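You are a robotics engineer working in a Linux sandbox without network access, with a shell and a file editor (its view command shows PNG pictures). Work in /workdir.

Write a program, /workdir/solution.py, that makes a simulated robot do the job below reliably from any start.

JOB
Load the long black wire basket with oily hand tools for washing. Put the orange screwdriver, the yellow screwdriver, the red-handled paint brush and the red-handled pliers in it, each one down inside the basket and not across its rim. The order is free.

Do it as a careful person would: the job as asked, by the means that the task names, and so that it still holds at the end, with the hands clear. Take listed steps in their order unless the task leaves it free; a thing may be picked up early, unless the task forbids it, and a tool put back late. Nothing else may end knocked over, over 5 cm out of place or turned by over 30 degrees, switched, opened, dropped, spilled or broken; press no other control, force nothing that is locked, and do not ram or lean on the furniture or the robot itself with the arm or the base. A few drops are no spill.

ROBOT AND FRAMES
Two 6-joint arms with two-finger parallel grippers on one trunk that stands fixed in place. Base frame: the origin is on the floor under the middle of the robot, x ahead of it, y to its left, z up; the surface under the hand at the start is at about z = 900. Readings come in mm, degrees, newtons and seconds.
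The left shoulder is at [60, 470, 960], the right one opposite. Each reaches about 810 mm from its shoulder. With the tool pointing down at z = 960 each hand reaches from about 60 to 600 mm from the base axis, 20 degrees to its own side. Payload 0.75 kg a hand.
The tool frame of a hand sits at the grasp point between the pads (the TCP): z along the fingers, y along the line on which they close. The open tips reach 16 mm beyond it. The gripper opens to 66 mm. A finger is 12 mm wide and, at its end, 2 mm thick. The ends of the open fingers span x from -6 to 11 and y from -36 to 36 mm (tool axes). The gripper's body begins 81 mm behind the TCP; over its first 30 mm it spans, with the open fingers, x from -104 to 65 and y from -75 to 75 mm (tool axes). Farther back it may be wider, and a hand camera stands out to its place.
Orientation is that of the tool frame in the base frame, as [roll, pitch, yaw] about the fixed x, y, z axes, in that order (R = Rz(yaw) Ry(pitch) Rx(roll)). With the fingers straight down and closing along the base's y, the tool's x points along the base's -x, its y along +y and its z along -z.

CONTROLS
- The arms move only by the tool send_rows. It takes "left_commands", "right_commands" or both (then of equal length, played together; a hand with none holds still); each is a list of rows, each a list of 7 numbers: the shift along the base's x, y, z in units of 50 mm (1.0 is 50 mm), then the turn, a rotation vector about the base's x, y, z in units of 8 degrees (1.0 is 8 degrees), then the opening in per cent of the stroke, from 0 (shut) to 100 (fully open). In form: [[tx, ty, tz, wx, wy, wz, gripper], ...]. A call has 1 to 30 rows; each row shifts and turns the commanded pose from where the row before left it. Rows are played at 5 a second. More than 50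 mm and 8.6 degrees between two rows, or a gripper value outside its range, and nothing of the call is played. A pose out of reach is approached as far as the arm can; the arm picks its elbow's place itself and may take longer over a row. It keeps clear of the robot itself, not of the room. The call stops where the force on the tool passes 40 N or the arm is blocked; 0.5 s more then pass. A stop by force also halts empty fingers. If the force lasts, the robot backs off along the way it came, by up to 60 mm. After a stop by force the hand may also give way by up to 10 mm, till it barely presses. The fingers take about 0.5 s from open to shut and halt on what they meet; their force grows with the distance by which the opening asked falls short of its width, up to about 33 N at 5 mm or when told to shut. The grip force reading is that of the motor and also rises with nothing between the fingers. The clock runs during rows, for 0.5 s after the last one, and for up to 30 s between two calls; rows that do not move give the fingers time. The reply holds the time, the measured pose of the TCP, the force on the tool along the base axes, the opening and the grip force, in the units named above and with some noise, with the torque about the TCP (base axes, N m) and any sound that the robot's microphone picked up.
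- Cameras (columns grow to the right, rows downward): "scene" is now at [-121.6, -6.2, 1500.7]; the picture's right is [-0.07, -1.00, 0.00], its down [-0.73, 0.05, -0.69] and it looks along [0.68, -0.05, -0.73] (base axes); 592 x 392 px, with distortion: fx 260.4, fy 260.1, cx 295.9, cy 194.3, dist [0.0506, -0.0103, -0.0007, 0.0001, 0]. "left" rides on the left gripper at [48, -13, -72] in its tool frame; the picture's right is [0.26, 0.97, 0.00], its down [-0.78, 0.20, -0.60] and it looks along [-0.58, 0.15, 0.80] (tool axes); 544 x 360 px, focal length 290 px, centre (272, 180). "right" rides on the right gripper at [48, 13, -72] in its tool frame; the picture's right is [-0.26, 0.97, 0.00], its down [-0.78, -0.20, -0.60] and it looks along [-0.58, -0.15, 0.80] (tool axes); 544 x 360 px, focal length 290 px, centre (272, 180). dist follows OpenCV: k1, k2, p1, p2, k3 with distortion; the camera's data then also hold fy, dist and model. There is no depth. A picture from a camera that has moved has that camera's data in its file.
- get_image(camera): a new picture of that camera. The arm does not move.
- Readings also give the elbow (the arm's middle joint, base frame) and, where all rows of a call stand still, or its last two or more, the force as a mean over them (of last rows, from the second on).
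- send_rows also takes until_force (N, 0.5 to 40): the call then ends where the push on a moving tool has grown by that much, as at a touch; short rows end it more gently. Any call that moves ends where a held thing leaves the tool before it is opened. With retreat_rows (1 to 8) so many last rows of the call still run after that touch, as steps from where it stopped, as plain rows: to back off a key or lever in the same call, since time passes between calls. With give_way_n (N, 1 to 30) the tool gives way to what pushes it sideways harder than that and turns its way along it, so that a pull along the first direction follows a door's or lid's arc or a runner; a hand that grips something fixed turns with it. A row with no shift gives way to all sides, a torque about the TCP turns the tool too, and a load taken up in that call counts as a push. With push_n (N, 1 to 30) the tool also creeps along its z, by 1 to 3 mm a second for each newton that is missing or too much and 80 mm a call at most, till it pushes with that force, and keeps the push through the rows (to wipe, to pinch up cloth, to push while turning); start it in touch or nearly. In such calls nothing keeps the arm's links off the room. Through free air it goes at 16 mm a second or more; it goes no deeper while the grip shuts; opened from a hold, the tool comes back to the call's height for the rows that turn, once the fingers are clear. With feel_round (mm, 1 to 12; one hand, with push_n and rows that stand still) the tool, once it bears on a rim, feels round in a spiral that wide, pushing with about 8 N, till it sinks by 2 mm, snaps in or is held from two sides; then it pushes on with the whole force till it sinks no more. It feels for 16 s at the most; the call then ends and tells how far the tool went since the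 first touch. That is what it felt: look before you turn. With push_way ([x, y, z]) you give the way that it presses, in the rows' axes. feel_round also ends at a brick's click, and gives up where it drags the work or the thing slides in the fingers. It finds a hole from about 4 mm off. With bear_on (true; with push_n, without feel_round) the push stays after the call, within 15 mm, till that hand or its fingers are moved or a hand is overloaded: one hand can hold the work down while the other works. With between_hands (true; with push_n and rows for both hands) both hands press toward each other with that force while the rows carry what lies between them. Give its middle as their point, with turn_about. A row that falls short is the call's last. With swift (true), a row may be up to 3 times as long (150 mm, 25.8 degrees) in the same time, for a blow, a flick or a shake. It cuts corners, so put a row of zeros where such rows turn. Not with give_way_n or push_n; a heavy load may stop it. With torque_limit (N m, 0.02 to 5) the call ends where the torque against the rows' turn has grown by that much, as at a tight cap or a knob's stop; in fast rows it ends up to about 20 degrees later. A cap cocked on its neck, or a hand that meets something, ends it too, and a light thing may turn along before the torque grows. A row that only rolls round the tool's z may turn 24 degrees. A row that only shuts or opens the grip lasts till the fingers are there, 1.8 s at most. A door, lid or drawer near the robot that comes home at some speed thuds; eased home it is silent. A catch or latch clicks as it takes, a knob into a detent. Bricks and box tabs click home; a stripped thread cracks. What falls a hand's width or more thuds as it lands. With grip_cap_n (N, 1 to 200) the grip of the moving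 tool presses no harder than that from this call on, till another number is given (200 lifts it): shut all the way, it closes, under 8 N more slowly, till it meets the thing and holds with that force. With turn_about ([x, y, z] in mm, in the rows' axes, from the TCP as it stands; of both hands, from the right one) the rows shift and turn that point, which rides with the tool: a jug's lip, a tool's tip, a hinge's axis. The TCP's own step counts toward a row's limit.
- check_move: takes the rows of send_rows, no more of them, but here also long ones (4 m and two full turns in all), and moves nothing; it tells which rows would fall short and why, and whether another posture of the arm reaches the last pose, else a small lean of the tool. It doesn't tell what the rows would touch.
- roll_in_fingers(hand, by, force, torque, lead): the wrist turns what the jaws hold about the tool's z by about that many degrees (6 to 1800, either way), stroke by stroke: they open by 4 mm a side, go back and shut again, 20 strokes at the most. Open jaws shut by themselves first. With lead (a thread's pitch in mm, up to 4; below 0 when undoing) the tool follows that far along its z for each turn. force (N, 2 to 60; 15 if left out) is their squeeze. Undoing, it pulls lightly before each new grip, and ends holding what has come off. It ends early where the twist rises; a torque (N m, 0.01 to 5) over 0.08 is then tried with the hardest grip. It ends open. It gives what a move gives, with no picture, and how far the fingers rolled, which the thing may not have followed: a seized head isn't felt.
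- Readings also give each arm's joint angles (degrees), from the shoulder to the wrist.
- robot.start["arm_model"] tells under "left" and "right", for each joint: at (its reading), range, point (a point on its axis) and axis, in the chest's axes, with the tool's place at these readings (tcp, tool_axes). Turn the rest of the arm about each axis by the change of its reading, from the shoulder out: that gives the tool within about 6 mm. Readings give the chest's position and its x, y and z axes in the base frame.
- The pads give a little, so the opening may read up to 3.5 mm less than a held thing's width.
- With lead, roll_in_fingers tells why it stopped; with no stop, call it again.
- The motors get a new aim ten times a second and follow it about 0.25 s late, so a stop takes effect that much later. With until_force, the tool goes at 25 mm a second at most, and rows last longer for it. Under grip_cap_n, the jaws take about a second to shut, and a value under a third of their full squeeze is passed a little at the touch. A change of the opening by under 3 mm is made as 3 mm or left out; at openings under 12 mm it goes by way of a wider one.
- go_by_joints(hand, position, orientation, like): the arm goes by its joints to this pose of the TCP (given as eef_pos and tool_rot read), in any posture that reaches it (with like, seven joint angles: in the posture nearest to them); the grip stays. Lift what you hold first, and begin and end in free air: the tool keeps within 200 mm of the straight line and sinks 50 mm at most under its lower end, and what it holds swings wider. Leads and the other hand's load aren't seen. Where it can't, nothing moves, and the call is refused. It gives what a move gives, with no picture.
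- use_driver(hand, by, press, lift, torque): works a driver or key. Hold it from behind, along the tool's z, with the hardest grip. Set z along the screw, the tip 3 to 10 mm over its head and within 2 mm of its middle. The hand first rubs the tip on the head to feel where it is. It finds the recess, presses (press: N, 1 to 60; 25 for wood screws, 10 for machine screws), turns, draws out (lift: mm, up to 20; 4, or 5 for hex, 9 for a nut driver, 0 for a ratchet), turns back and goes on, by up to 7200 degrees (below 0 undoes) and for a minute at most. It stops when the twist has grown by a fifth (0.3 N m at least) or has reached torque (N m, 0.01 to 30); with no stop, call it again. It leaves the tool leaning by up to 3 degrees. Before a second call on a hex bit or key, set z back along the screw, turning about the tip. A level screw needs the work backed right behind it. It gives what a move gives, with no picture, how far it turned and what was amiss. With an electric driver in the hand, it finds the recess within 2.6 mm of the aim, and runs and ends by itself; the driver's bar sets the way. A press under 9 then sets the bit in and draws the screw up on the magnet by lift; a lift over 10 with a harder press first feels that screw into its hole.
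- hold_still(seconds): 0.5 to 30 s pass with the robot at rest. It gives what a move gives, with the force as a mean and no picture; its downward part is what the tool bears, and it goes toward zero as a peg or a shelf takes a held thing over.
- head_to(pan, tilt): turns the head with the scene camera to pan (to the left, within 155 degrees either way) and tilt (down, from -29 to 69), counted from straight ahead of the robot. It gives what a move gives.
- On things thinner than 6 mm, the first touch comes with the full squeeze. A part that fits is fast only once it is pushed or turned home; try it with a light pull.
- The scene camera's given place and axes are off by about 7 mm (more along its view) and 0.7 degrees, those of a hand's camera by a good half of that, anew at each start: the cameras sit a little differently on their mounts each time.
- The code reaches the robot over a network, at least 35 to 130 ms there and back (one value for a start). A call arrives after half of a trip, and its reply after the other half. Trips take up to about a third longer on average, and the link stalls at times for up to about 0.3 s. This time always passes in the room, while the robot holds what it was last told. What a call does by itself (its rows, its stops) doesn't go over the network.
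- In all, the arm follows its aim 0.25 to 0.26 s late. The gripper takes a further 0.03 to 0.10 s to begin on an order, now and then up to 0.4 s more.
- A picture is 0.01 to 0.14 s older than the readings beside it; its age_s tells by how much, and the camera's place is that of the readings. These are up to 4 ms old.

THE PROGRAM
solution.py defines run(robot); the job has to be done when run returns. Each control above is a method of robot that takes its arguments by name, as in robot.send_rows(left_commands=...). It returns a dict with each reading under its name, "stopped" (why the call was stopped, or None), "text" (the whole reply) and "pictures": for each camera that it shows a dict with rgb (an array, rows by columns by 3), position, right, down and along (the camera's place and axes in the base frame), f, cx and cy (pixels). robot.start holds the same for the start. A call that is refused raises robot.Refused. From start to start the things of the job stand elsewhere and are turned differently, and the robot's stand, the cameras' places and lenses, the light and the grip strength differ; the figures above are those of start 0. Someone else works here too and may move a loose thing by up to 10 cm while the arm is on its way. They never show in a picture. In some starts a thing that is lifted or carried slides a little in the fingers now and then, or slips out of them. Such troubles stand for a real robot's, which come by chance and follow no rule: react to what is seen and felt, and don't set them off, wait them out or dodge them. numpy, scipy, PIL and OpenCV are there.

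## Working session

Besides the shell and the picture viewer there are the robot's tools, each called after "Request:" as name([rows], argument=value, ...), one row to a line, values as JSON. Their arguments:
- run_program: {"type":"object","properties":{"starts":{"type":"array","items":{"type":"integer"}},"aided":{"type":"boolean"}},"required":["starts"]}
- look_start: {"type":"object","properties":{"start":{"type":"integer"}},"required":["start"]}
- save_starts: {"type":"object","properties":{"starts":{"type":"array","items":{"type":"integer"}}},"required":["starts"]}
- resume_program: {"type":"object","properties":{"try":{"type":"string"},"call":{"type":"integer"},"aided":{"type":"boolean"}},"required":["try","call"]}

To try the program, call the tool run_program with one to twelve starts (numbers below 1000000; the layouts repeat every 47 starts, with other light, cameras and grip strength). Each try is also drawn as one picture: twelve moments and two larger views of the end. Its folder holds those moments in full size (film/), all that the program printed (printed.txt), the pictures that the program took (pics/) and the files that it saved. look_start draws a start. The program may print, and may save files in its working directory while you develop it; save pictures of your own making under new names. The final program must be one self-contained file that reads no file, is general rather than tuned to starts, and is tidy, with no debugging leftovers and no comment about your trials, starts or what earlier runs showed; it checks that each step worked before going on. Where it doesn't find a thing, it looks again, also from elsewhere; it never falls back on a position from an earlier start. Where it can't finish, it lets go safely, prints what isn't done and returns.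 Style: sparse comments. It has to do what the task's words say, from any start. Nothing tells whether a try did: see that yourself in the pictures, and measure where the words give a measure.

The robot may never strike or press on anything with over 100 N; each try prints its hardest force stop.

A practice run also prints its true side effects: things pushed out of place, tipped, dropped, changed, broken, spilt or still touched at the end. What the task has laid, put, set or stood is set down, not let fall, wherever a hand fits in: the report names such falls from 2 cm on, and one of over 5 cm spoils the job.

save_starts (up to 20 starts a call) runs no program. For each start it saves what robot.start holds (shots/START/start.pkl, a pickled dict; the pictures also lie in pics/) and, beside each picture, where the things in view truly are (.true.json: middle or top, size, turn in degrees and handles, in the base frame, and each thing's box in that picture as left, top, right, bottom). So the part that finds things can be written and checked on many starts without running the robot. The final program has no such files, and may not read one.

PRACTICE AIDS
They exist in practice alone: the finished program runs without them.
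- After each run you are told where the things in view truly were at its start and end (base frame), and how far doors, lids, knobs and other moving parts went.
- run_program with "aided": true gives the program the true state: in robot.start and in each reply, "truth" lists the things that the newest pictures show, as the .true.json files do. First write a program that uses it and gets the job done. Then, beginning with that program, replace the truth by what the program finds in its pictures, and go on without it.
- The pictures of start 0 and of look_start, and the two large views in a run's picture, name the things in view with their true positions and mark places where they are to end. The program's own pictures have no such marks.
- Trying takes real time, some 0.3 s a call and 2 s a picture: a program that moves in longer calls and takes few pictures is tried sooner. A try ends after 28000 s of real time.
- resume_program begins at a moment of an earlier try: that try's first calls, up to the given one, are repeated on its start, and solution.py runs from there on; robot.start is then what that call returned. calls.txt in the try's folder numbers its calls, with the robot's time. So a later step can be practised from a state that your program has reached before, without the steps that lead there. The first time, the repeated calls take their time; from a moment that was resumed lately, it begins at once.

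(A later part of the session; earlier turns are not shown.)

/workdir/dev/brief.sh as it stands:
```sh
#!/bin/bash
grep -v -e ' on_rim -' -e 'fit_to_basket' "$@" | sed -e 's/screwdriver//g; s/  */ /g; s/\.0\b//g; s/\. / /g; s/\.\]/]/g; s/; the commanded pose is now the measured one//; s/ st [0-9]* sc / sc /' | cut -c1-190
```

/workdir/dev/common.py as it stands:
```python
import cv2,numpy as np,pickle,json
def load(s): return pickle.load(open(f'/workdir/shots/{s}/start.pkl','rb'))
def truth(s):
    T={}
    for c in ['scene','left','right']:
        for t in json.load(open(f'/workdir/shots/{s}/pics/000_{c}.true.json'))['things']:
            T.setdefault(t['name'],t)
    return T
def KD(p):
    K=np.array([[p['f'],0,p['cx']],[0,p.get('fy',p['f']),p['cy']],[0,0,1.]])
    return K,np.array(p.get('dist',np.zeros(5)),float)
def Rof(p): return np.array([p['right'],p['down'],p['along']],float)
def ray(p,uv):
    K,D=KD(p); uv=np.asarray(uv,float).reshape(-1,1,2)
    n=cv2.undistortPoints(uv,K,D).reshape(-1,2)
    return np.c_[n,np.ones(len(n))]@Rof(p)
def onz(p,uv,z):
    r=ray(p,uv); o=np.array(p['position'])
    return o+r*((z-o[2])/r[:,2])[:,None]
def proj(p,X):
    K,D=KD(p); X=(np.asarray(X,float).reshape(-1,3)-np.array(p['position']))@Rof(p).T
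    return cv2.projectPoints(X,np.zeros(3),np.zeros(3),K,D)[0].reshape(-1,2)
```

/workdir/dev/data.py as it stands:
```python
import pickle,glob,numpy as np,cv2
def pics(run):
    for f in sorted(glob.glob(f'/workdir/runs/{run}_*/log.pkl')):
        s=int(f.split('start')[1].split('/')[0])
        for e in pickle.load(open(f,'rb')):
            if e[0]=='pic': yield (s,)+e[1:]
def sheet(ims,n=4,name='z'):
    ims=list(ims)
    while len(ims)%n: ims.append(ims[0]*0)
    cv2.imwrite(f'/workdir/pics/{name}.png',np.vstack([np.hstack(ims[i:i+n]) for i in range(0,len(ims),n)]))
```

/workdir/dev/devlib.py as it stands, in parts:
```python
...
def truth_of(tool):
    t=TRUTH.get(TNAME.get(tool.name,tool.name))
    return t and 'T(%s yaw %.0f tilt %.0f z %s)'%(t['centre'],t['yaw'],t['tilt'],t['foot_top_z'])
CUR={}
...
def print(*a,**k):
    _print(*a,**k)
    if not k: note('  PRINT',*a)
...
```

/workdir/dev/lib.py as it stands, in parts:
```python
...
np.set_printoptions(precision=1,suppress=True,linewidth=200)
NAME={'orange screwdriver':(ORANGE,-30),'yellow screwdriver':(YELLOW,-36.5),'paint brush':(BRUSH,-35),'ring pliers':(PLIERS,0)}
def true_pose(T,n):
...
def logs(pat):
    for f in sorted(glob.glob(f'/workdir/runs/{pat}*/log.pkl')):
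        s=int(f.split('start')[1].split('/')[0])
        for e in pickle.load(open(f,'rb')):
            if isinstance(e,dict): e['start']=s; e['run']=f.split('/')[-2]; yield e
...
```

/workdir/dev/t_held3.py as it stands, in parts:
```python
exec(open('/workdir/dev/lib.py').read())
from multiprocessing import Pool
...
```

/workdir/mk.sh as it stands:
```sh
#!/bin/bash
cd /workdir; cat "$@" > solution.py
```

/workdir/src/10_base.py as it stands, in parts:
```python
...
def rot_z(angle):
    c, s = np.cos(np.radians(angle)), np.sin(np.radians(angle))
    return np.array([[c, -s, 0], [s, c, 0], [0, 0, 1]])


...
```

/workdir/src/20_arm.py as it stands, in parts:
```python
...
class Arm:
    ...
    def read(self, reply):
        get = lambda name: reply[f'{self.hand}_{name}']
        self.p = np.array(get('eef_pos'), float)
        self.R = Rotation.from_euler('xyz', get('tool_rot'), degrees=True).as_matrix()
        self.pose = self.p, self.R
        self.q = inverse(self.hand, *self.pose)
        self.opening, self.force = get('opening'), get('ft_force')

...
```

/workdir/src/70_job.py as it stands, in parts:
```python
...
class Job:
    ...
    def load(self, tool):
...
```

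```bash
cd /workdir && for s in 215 210 219 220; do echo == $s; bash dev/brief.sh runs/044_start$s/notes.txt | grep -e FORCED -e check_hold -e set_down -e PRINT -e STOP -e BASKET -e put_in -e shows -e locate | awk '/FORCED/{c=7} c-->0' | cut -c1-170; done
```

```text
== 215
FORCED -40
 41 79s check_hold H(right yel t-4 l0 + g0) m 0.92 op 19.8 p[ 314 -368 1075] T([313, -450, 1070] yaw -88 tilt 2 z [1056, 1085])
 44 84s check_hold H(right yel t-4 l0 + g0) m 0.89 op 19.5 p[ 476 -86 1224] T([495, -116, 1151] yaw -62 tilt 74 z [1050, 1251])
 50 89s check_hold H(right yel t-4 l0 + g0) m 0.88 op 19.5 p[ 483 -78 1197] T([504, -108, 1125] yaw -58 tilt 75 z [1024, 1225])
 56 94s check_hold H(right yel t-4 l0 + g0) m 0.90 op 19.5 p[ 483 -81 1131] T([506, -115, 1059] yaw -61 tilt 72 z [961, 1158])
 61 BASKET B([455 -54] -10.7 0.66) None
 65 105s check_hold H(right yel t29 l-1 + g0) m 0.76 op 18.9 p[ 446 -99 1231] T([422, -160, 1236] yaw -110 tilt 21 z [1214, 1257])
FORCED 24
 STOP call 139 stopped in row 11 (right hand): the held thing left the tool [([296.6, 50, 1052.4], [-3.5, -9, -5.2], 556)]
 PRINT orange : stopped in row 11 (right hand): the held thing left the tool
148 231s locate S([315 67 917] -102 seen 1.00 m 0.59 f 0.63 sc 1.10) orange T([308, 33, 920] yaw -101 tilt 3 z [896, 944])
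230 312s set_down - S([314 64 915] -99 seen 1.00 m 0.90 f 0.82 sc 1.53) T([313, 7, 920] yaw -94 tilt 3 z [896, 944])
 PRINT orange : it is not in the fingers as it was taken
237 334s locate S([311 41 917] -100 seen 1.00 m 0.50 f 0.56 sc 0.80) orange T([313, 7, 920] yaw -94 tilt 3 z [896, 944])
FORCED -50
400 539s set_down - S([405 247 907] 179 seen 1.00 m 1.00 f 0.87 sc 1.67) T([316, 254, 908] yaw 177 tilt 0 z [900, 917])
 PRINT paint brush: it is not in the fingers as it was taken
404 552s locate S([362 255 909] 176 seen 1.00 m 0.93 f 0.84 sc 1.53) paint brush T([316, 254, 908] yaw 177 tilt 0 z [900, 917])
434 591s check_hold H(left pai t-0 l0 + g0) m 0.98 op 22.9 p[ 350 247 1071] T([317, 253, 1065] yaw 175 tilt 1 z [1056, 1073])
437 597s check_hold H(left pai t-0 l0 + g0) m 0.89 op 22 p[ 475 10 1204] T([486, 33, 1172] yaw 79 tilt 53 z [1084, 1261])
443 601s check_hold H(left pai t-0 l0 + g0) m 0.89 op 22 p[ 471 4 1175] T([483, 28, 1143] yaw 79 tilt 54 z [1054, 1231])
== 210
FORCED -40
 49 77s check_hold H(right yel t-10 l0 + g0) m 0.92 op 19.5 p[ 299 -267 1076] T([275, -342, 1072] yaw -106 tilt 2 z [1057, 1087])
 53 86s check_hold H(right yel t-10 l0 + g0) m 1.00 op 19.5 p[ 429 -322 1199] T([431, -254, 1160] yaw 89 tilt 26 z [1104, 1215])
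 59 90s check_hold H(right yel t-10 l0 + g0) m 0.97 op 19.4 p[ 446 -315 1144] T([443, -247, 1103] yaw 92 tilt 26 z [1046, 1159])
 65 95s check_hold H(right yel t-10 l0 + g0) m 0.99 op 19.4 p[ 446 -247 1090] T([442, -179, 1049] yaw 92 tilt 26 z [993, 1106])
 78 112s put_in - D(c124 [ 437 -319 1142]->[ 442 -162 1011] z[ -0 -2 -10]) T([443, -78, 917] yaw 92 tilt 2 z [902, 933])
 83 125s locate - yellow T([443, -78, 917] yaw 92 tilt 2 z [902, 933])
FORCED 24
124 174s check_hold H(right ora t3 l-0 + g0) m 0.84 op 25 p[ 294 -52 1076] T([288, -63, 1076] yaw -108 tilt 3 z [1052, 1100])
128 183s check_hold H(right ora t3 l-0 + g0) m 0.89 op 24.9 p[ 450 -135 1149] T([449, -126, 1156] yaw 90 tilt 36 z [1067, 1245])
134 187s check_hold H(right ora t3 l-0 + g0) m 0.89 op 24.9 p[ 456 -129 1139] T([456, -120, 1146] yaw 92 tilt 39 z [1051, 1241])
139 190s check_hold H(right ora t3 l-0 + g0) m 0.87 op 24.9 p[ 454 -130 1091] T([454, -121, 1098] yaw 92 tilt 40 z [1003, 1193])
149 205s put_in - D(c164 [ 449 -135 1134]->[ 449 -135 1026] z[ 2 4 -9]) T([476, -90, 920] yaw 84 tilt 90 z [904, 935])
155 220s locate - orange T([476, -90, 920] yaw 84 tilt 90 z [904, 935])
FORCED -50
 STOP call 184 stopped in row 11 (left hand): the held thing left the tool [([300.1, 190.9, 1069.5], [0.2, -0.9, 1.7], 481)]
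 PRINT paint brush: stopped in row 11 (left hand): the held thing left the tool
189 270s locate S([324 221 909] 45 seen 1.00 m 0.90 f 0.69 sc 1.42) paint brush T([353, 243, 908] yaw 46 tilt 0 z [900, 917])
219 309s check_hold H(left pai t-0 l0 + g0) m 0.98 op 22.7 p[ 326 212 1073] T([353, 243, 1065] yaw 45 tilt 2 z [1056, 1075])
222 314s check_hold H(left pai t-0 l0 + g0) m 0.97 op 22.6 p[ 440 -20 1211] T([455, 7, 1179] yaw 80 tilt 55 z [1096, 1261])
228 317s check_hold H(left pai t-0 l0 + g0) m 0.89 op 21.3 p[ 431 -18 1194] T([444, 9, 1160] yaw 84 tilt 58 z [1068, 1251])
== 219
FORCED -40
121 146s set_down - S([ 293 -458 907] 99 seen 1.00 m 0.88 f 0.76 sc 1.78) T([293, -371, 913] yaw 94 tilt 2 z [898, 929])
 PRINT yellow : it is not in the fingers as it was taken
124 156s locate S([ 297 -413 912] 94 seen 1.00 m 0.64 f 0.52 sc 1.12) yellow T([293, -371, 913] yaw 94 tilt 2 z [898, 929])
 PRINT yellow : it is no longer under the hand
141 183s locate S([ 337 -489 912] 90 seen 1.00 m 0.69 f 0.53 sc 1.08) yellow T([335, -447, 913] yaw 91 tilt 2 z [898, 929])
 STOP call 170 stopped in row 1 (right hand): at 40 N [([334.8, -492.7, 919.5], [-2.2, -1.9, -2.5], 314)]
FORCED -45
254 324s check_hold H(right ora t9 l-14 + g0) m 0.88 op 31.7 p[ 333 30 1077] T([338, -49, 1080] yaw -87 tilt 5 z [1055, 1105])
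257 328s check_hold H(right ora t9 l-14 + g0) m 0.72 op 31.7 p[ 482 -99 1252] T([476, -165, 1213] yaw -97 tilt 36 z [1123, 1303])
263 332s check_hold H(right ora t9 l-14 + g0) m 0.73 op 31.5 p[ 493 -86 1215] T([492, -150, 1176] yaw -95 tilt 38 z [1082, 1269])
269 337s check_hold H(right ora t9 l-14 + g0) m 0.73 op 31.5 p[ 492 -45 1147] T([492, -109, 1108] yaw -95 tilt 38 z [1015, 1201])
281 353s put_in - D(c157 [ 499 -86 1209]->[ 498 2 1063] z[ 4 7 -6]) T([528, -81, 915] yaw -89 tilt 177 z [892, 939])
288 370s locate - orange T([528, -81, 915] yaw -89 tilt 177 z [892, 939])
FORCED -45
322 415s check_hold H(left pai t-22 l0 + g0) m 1.00 op 30.1 p[ 370 343 1077] T([441, 301, 1065] yaw -32 tilt 3 z [1056, 1075])
325 421s check_hold H(left pai t-22 l0 + g0) m 0.97 op 30.1 p[ 493 143 1227] T([512, 83, 1174] yaw -80 tilt 72 z [1083, 1265])
331 425s check_hold H(left pai t-22 l0 + g0) m 0.95 op 30.1 p[ 496 148 1192] T([515, 86, 1140] yaw -80 tilt 72 z [1050, 1230])
336 429s check_hold H(left pai t-22 l0 + g0) m 0.97 op 30.1 p[ 497 84 1137] T([514, 20, 1087] yaw -81 tilt 71 z [999, 1175])
349 446s put_in - D(c175 [ 491 150 1186]->[ 491 7 1067] z[ 8 -1 -6]) T([493, -34, 937] yaw -100 tilt 8 z [918, 957])
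356 464s locate - paint brush T([493, -34, 937] yaw -100 tilt 8 z [918, 957])
== 220
FORCED -52
 PRINT yellow : it is no longer under the hand
 29 69s locate S([ 349 -512 912] 90 seen 1.00 m 0.62 f 0.59 sc 1.29) yellow T([360, -475, 913] yaw 84 tilt 2 z [898, 929])
 57 102s check_hold H(right yel t22 l0 + g0) m 0.83 op 15.7 p[ 361 -513 1077] T([364, -475, 1072] yaw 85 tilt 2 z [1056, 1087])
 60 106s check_hold H(right yel t22 l0 + g0) m 0.88 op 15.7 p[ 450 -202 1124] T([450, -172, 1146] yaw 88 tilt 47 z [1062, 1231])
 63 108s check_hold H(right yel t22 l0 + g0) m 0.92 op 15.7 p[ 449 -199 1125] T([449, -169, 1148] yaw 88 tilt 48 z [1063, 1233])
 69 112s check_hold H(right yel t22 l0 + g0) m 0.86 op 15.7 p[ 450 -168 1076] T([451, -138, 1100] yaw 88 tilt 48 z [1014, 1185])
FORCED 24
125 191s check_hold H(right ora t12 l-0 + g0) m 0.88 op 25 p[ 300 -17 1074] T([296, -26, 1073] yaw -102 tilt 3 z [1048, 1097])
129 199s check_hold H(right ora t12 l-0 + g0) m 0.89 op 25 p[ 455 -144 1160] T([455, -134, 1166] yaw 91 tilt 42 z [1067, 1265])
132 201s check_hold H(right ora t12 l-0 + g0) m 0.89 op 25 p[ 454 -142 1151] T([453, -132, 1157] yaw 92 tilt 44 z [1056, 1259])
138 205s check_hold H(right ora t12 l-0 + g0) m 0.90 op 25 p[ 454 -144 1100] T([454, -134, 1107] yaw 92 tilt 45 z [1004, 1210])
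149 221s put_in - D(c149 [ 453 -145 1150]->[ 453 -145 1026] z[ 2 5 -9]) T([481, -93, 920] yaw 85 tilt 90 z [904, 935])
154 236s locate - orange T([481, -93, 920] yaw 85 tilt 90 z [904, 935])
FORCED -50
189 278s check_hold H(left pai t3 l2 - g0) m 0.90 op 30.1 p[ 245 351 1074] T([304, 292, 1068] yaw -45 tilt 0 z [1058, 1077])
192 283s check_hold H(left pai t3 l2 - g0) m 0.94 op 30.1 p[ 439 102 1208] T([440, 20, 1184] yaw -91 tilt 53 z [1126, 1242])
198 288s check_hold H(left pai t3 l2 - g0) m 0.93 op 30.1 p[ 444 92 1154] T([444, 9, 1130] yaw -92 tilt 54 z [1072, 1187])
204 292s check_hold H(left pai t3 l2 - g0) m 0.93 op 30.1 p[ 445 66 1112] T([444, -17, 1089] yaw -92 tilt 53 z [1031, 1146])
215 306s put_in - D(c198 [ 446 95 1156]->[ 445 39 1063] z[ 8 2 -6]) T([479, -11, 938] yaw -90 tilt 102 z [889, 988])
221 324s locate - paint brush T([479, -11, 938] yaw -90 tilt 102 z [889, 988])
```

```bash
cd /workdir && bash dev/brief.sh runs/044_start215/notes.txt | awk '$1>=148 && $1<=237' | cut -c1-170; python3 - <<'E'
exec(open('/workdir/dev/lib.py').read())
ims=[]
for e in logs('044_start215'):
    if e['kind']=='hand' and 150<e['n']<232:
        t=e['truth']['orange screwdriver']; print(e['n'],e['by'],e['pose'][0],e['opening'],t['centre'],t['yaw'],t['tilt'],t['foot_top_z'])
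        im=np.ascontiguousarray(e['pic']['rgb'][:,100:460,::-1]); cv2.putText(im,str(e['n']),(4,350),0,.7,(0,255,255),2); ims.append(im)
sheet(ims[-5:],5)
E
```

```text
148 231s inspect B([456 -54] -11.5 0.66) offset [7.6 2.9 2.5] contents [2164, 18, 0, 0]
148 231s locate S([315 67 917] -102 seen 1.00 m 0.59 f 0.63 sc 1.10) orange T([308, 33, 920] yaw -101 tilt 3 z [896, 944])
148 231s plan_pick H(right ora t22 l0 + g0) S([315 67 917] -102 seen 1.00 m 0.59 f 0.63 sc 1.10)
152 239s sight S([317 51 920] -100 seen 1.00 m 0.92 f 0.87 sc 1.74) 
158 245s sight S([315 58 917] -99 seen 1.00 m 0.92 f 0.88 sc 1.73) 
163 250s sight S([315 61 917] -99 seen 0.98 m 0.91 f 0.86 sc 1.52) 
166 253s sight S([314 64 915] -99 seen 1.00 m 0.90 f 0.82 sc 1.53) 
177 263s touch_down - p[315 72 916] op 49 g0 F[0.2, -0.4, 3.5] exp 916
178 263s sight S([313 64 915] -99 seen 0.96 m 0.82 f 0.79 sc 1.37) 
182 270s grasp S([314 64 915] -99 seen 1.00 m 0.90 f 0.82 sc 1.53) p[ 311 60 1075] op 25.1 g23 F[0.6, 1.9, -9]
228 310s touch_down - p[312 65 973] op 25.1 g22 F[3.4, 5.8, 5.1] exp 916
230 312s set_down - S([314 64 915] -99 seen 1.00 m 0.90 f 0.82 sc 1.53) T([313, 7, 920] yaw -94 tilt 3 z [896, 944])
237 334s inspect B([457 -54] -11.7 0.66) offset [7.6 2.9 2.5] contents [2161, 15, 0, 0]
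237 334s locate S([311 41 917] -100 seen 1.00 m 0.50 f 0.56 sc 0.80) orange T([313, 7, 920] yaw -94 tilt 3 z [896, 944])
237 334s plan_pick H(right ora t-22 l0 - g0) S([311 41 917] -100 seen 1.00 m 0.50 f 0.56 sc 0.80)
152 sight [ 287.   -45.5 1079. ] 66.0 [308.0, 33.0, 920.0] -101.0 3 [896.0, 944.0]
158 sight [ 310.5    8.7 1002.6] 49.0 [308.0, 33.0, 920.0] -101.0 3 [896.0, 944.0]
163 sight [311.7  44.7 967.8] 49.0 [308.0, 33.0, 920.0] -101.0 3 [896.0, 944.0]
166 sight [314.1  55.8 940.2] 49.0 [308.0, 33.0, 920.0] -101.0 3 [896.0, 944.0]
178 sight [315.1  71.6 916.3] 49.0 [308.0, 33.0, 920.0] -101.0 3 [896.0, 944.0]
183 check_hold [ 311.4   59.6 1075.3] 25.1 [309.0, 40.0, 1101.0] -96.0 51 [989.0, 1212.0]
```

View /workdir/pics/z.png

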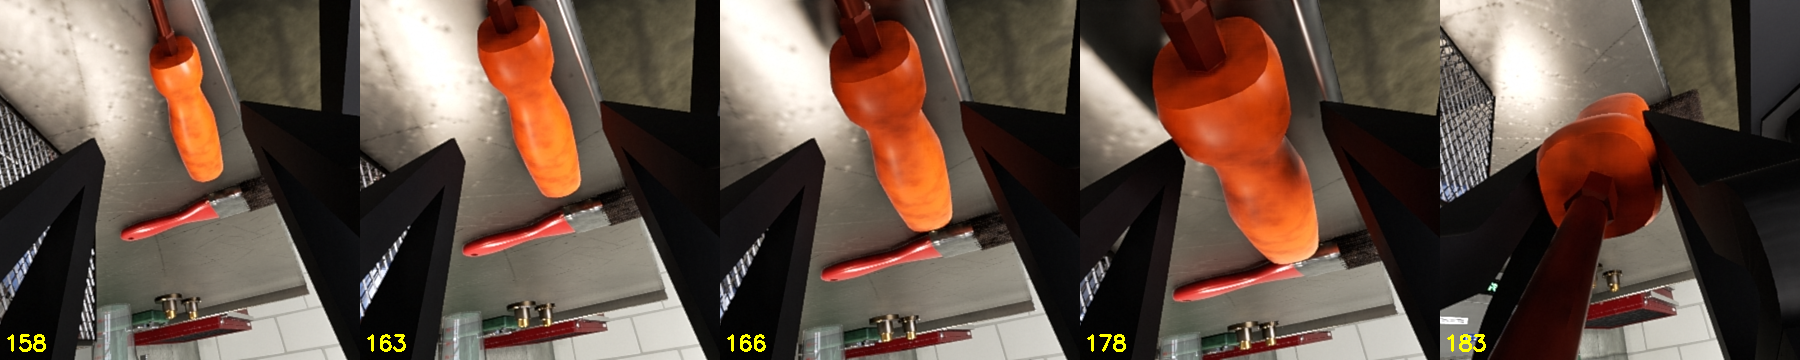

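```bash
cd /workdir && cat > dev/t_creep.py <<'E'
exec(open('/workdir/dev/lib.py').read())
rows={}
for f in sorted(glob.glob('/workdir/runs/0[2-4][0-9]*/log.pkl')):
    if '/044' in f and 'start215' not in f: continue
    prev=None; seq=[]
    for e in pickle.load(open(f,'rb')):
        if not isinstance(e,dict) or e['kind']!='hand' or 'by' not in e: continue
        if e['by']=='check_hold' and prev is not None and prev['by']!='check_hold':
            n=e['hold'][0]; t=e['truth'].get(n); t0=prev['truth'].get(n)
            if t and t0 and n!='pliers':
                p,R=e['pose']; p0=prev['pose'][0]; c,c0=np.array(t['centre']),np.array(t0['centre'])
                ax=rot_z(t0['yaw'])[:,0]; h=t['foot_top_z'][1]-t['foot_top_z'][0]-(t0['foot_top_z'][1]-t0['foot_top_z'][0])
                rows.setdefault(n,[]).append((f.split('/')[-2],-NAME[n][1]+(p0-c0)@ax,h,(c[2]-c0[2])-(p[2]-p0[2]),e['opening']))
        prev=e
for n,r in rows.items():
    a=np.array([x[1:] for x in r]); print(n,len(r),'grip x pct',np.percentile(a[:,0],[5,50,95]),'extra height pct',np.percentile(a[:,1],[50,80,90,95,100]),'rise',np.median(a[:,2]))
    for x in r:
        if x[2]>30: print('   %s x %.0f extra %.0f centre rise %+.0f op %.1f'%x)
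E
python3 dev/t_creep.py
```

```text
orange screwdriver 119 grip x pct [-14.4  -3.6   7.6] extra height pct [  2.   10.4  16.6  28.  187. ] rise -1.0
   029_start78 x 9 extra 57 centre rise -10 op 25.9
   032_start95 x 3 extra 187 centre rise -57 op 27.4
   038_start145 x -3 extra 138 centre rise +20 op 25.1
   044_start215 x -9 extra 175 centre rise +22 op 25.1
paint brush 121 grip x pct [-3.2  4.1 11.9] extra height pct [  2.   8.  25. 123. 159.] rise 0.7000000000000455
   023_start75 x 8 extra 123 centre rise -14 op 23.2
   023_start75 x 4 extra 73 centre rise -5 op 21.5
   026_start49 x -2 extra 141 centre rise -15 op 23.8
   028_start70 x -4 extra 100 centre rise -11 op 22.8
   029_start81 x 0 extra 159 centre rise -17 op 24.4
   031_start124 x 0 extra 140 centre rise -19 op 23.8
   031_start70 x -4 extra 102 centre rise -12 op 22.8
   032_start101 x 1 extra 134 centre rise -11 op 24.1
   032_start95 x 0 extra 110 centre rise -24 op 22.2
   038_start143 x -3 extra 135 centre rise -15 op 23.3
   040_start164 x -2 extra 131 centre rise -15 op 23.4
   040_start166 x -3 extra 97 centre rise -8 op 22.8
yellow screwdriver 115 grip x pct [-18.5  -5.4   4.6] extra height pct [ 0.   2.   3.6  6.  16. ] rise 0.8000000000000682
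```

```bash
cd /workdir && ./mk.sh src/*.py dev/devlib.py && python3 -c "import solution" && rm -f notes.txt
```

```text
(no output)
```

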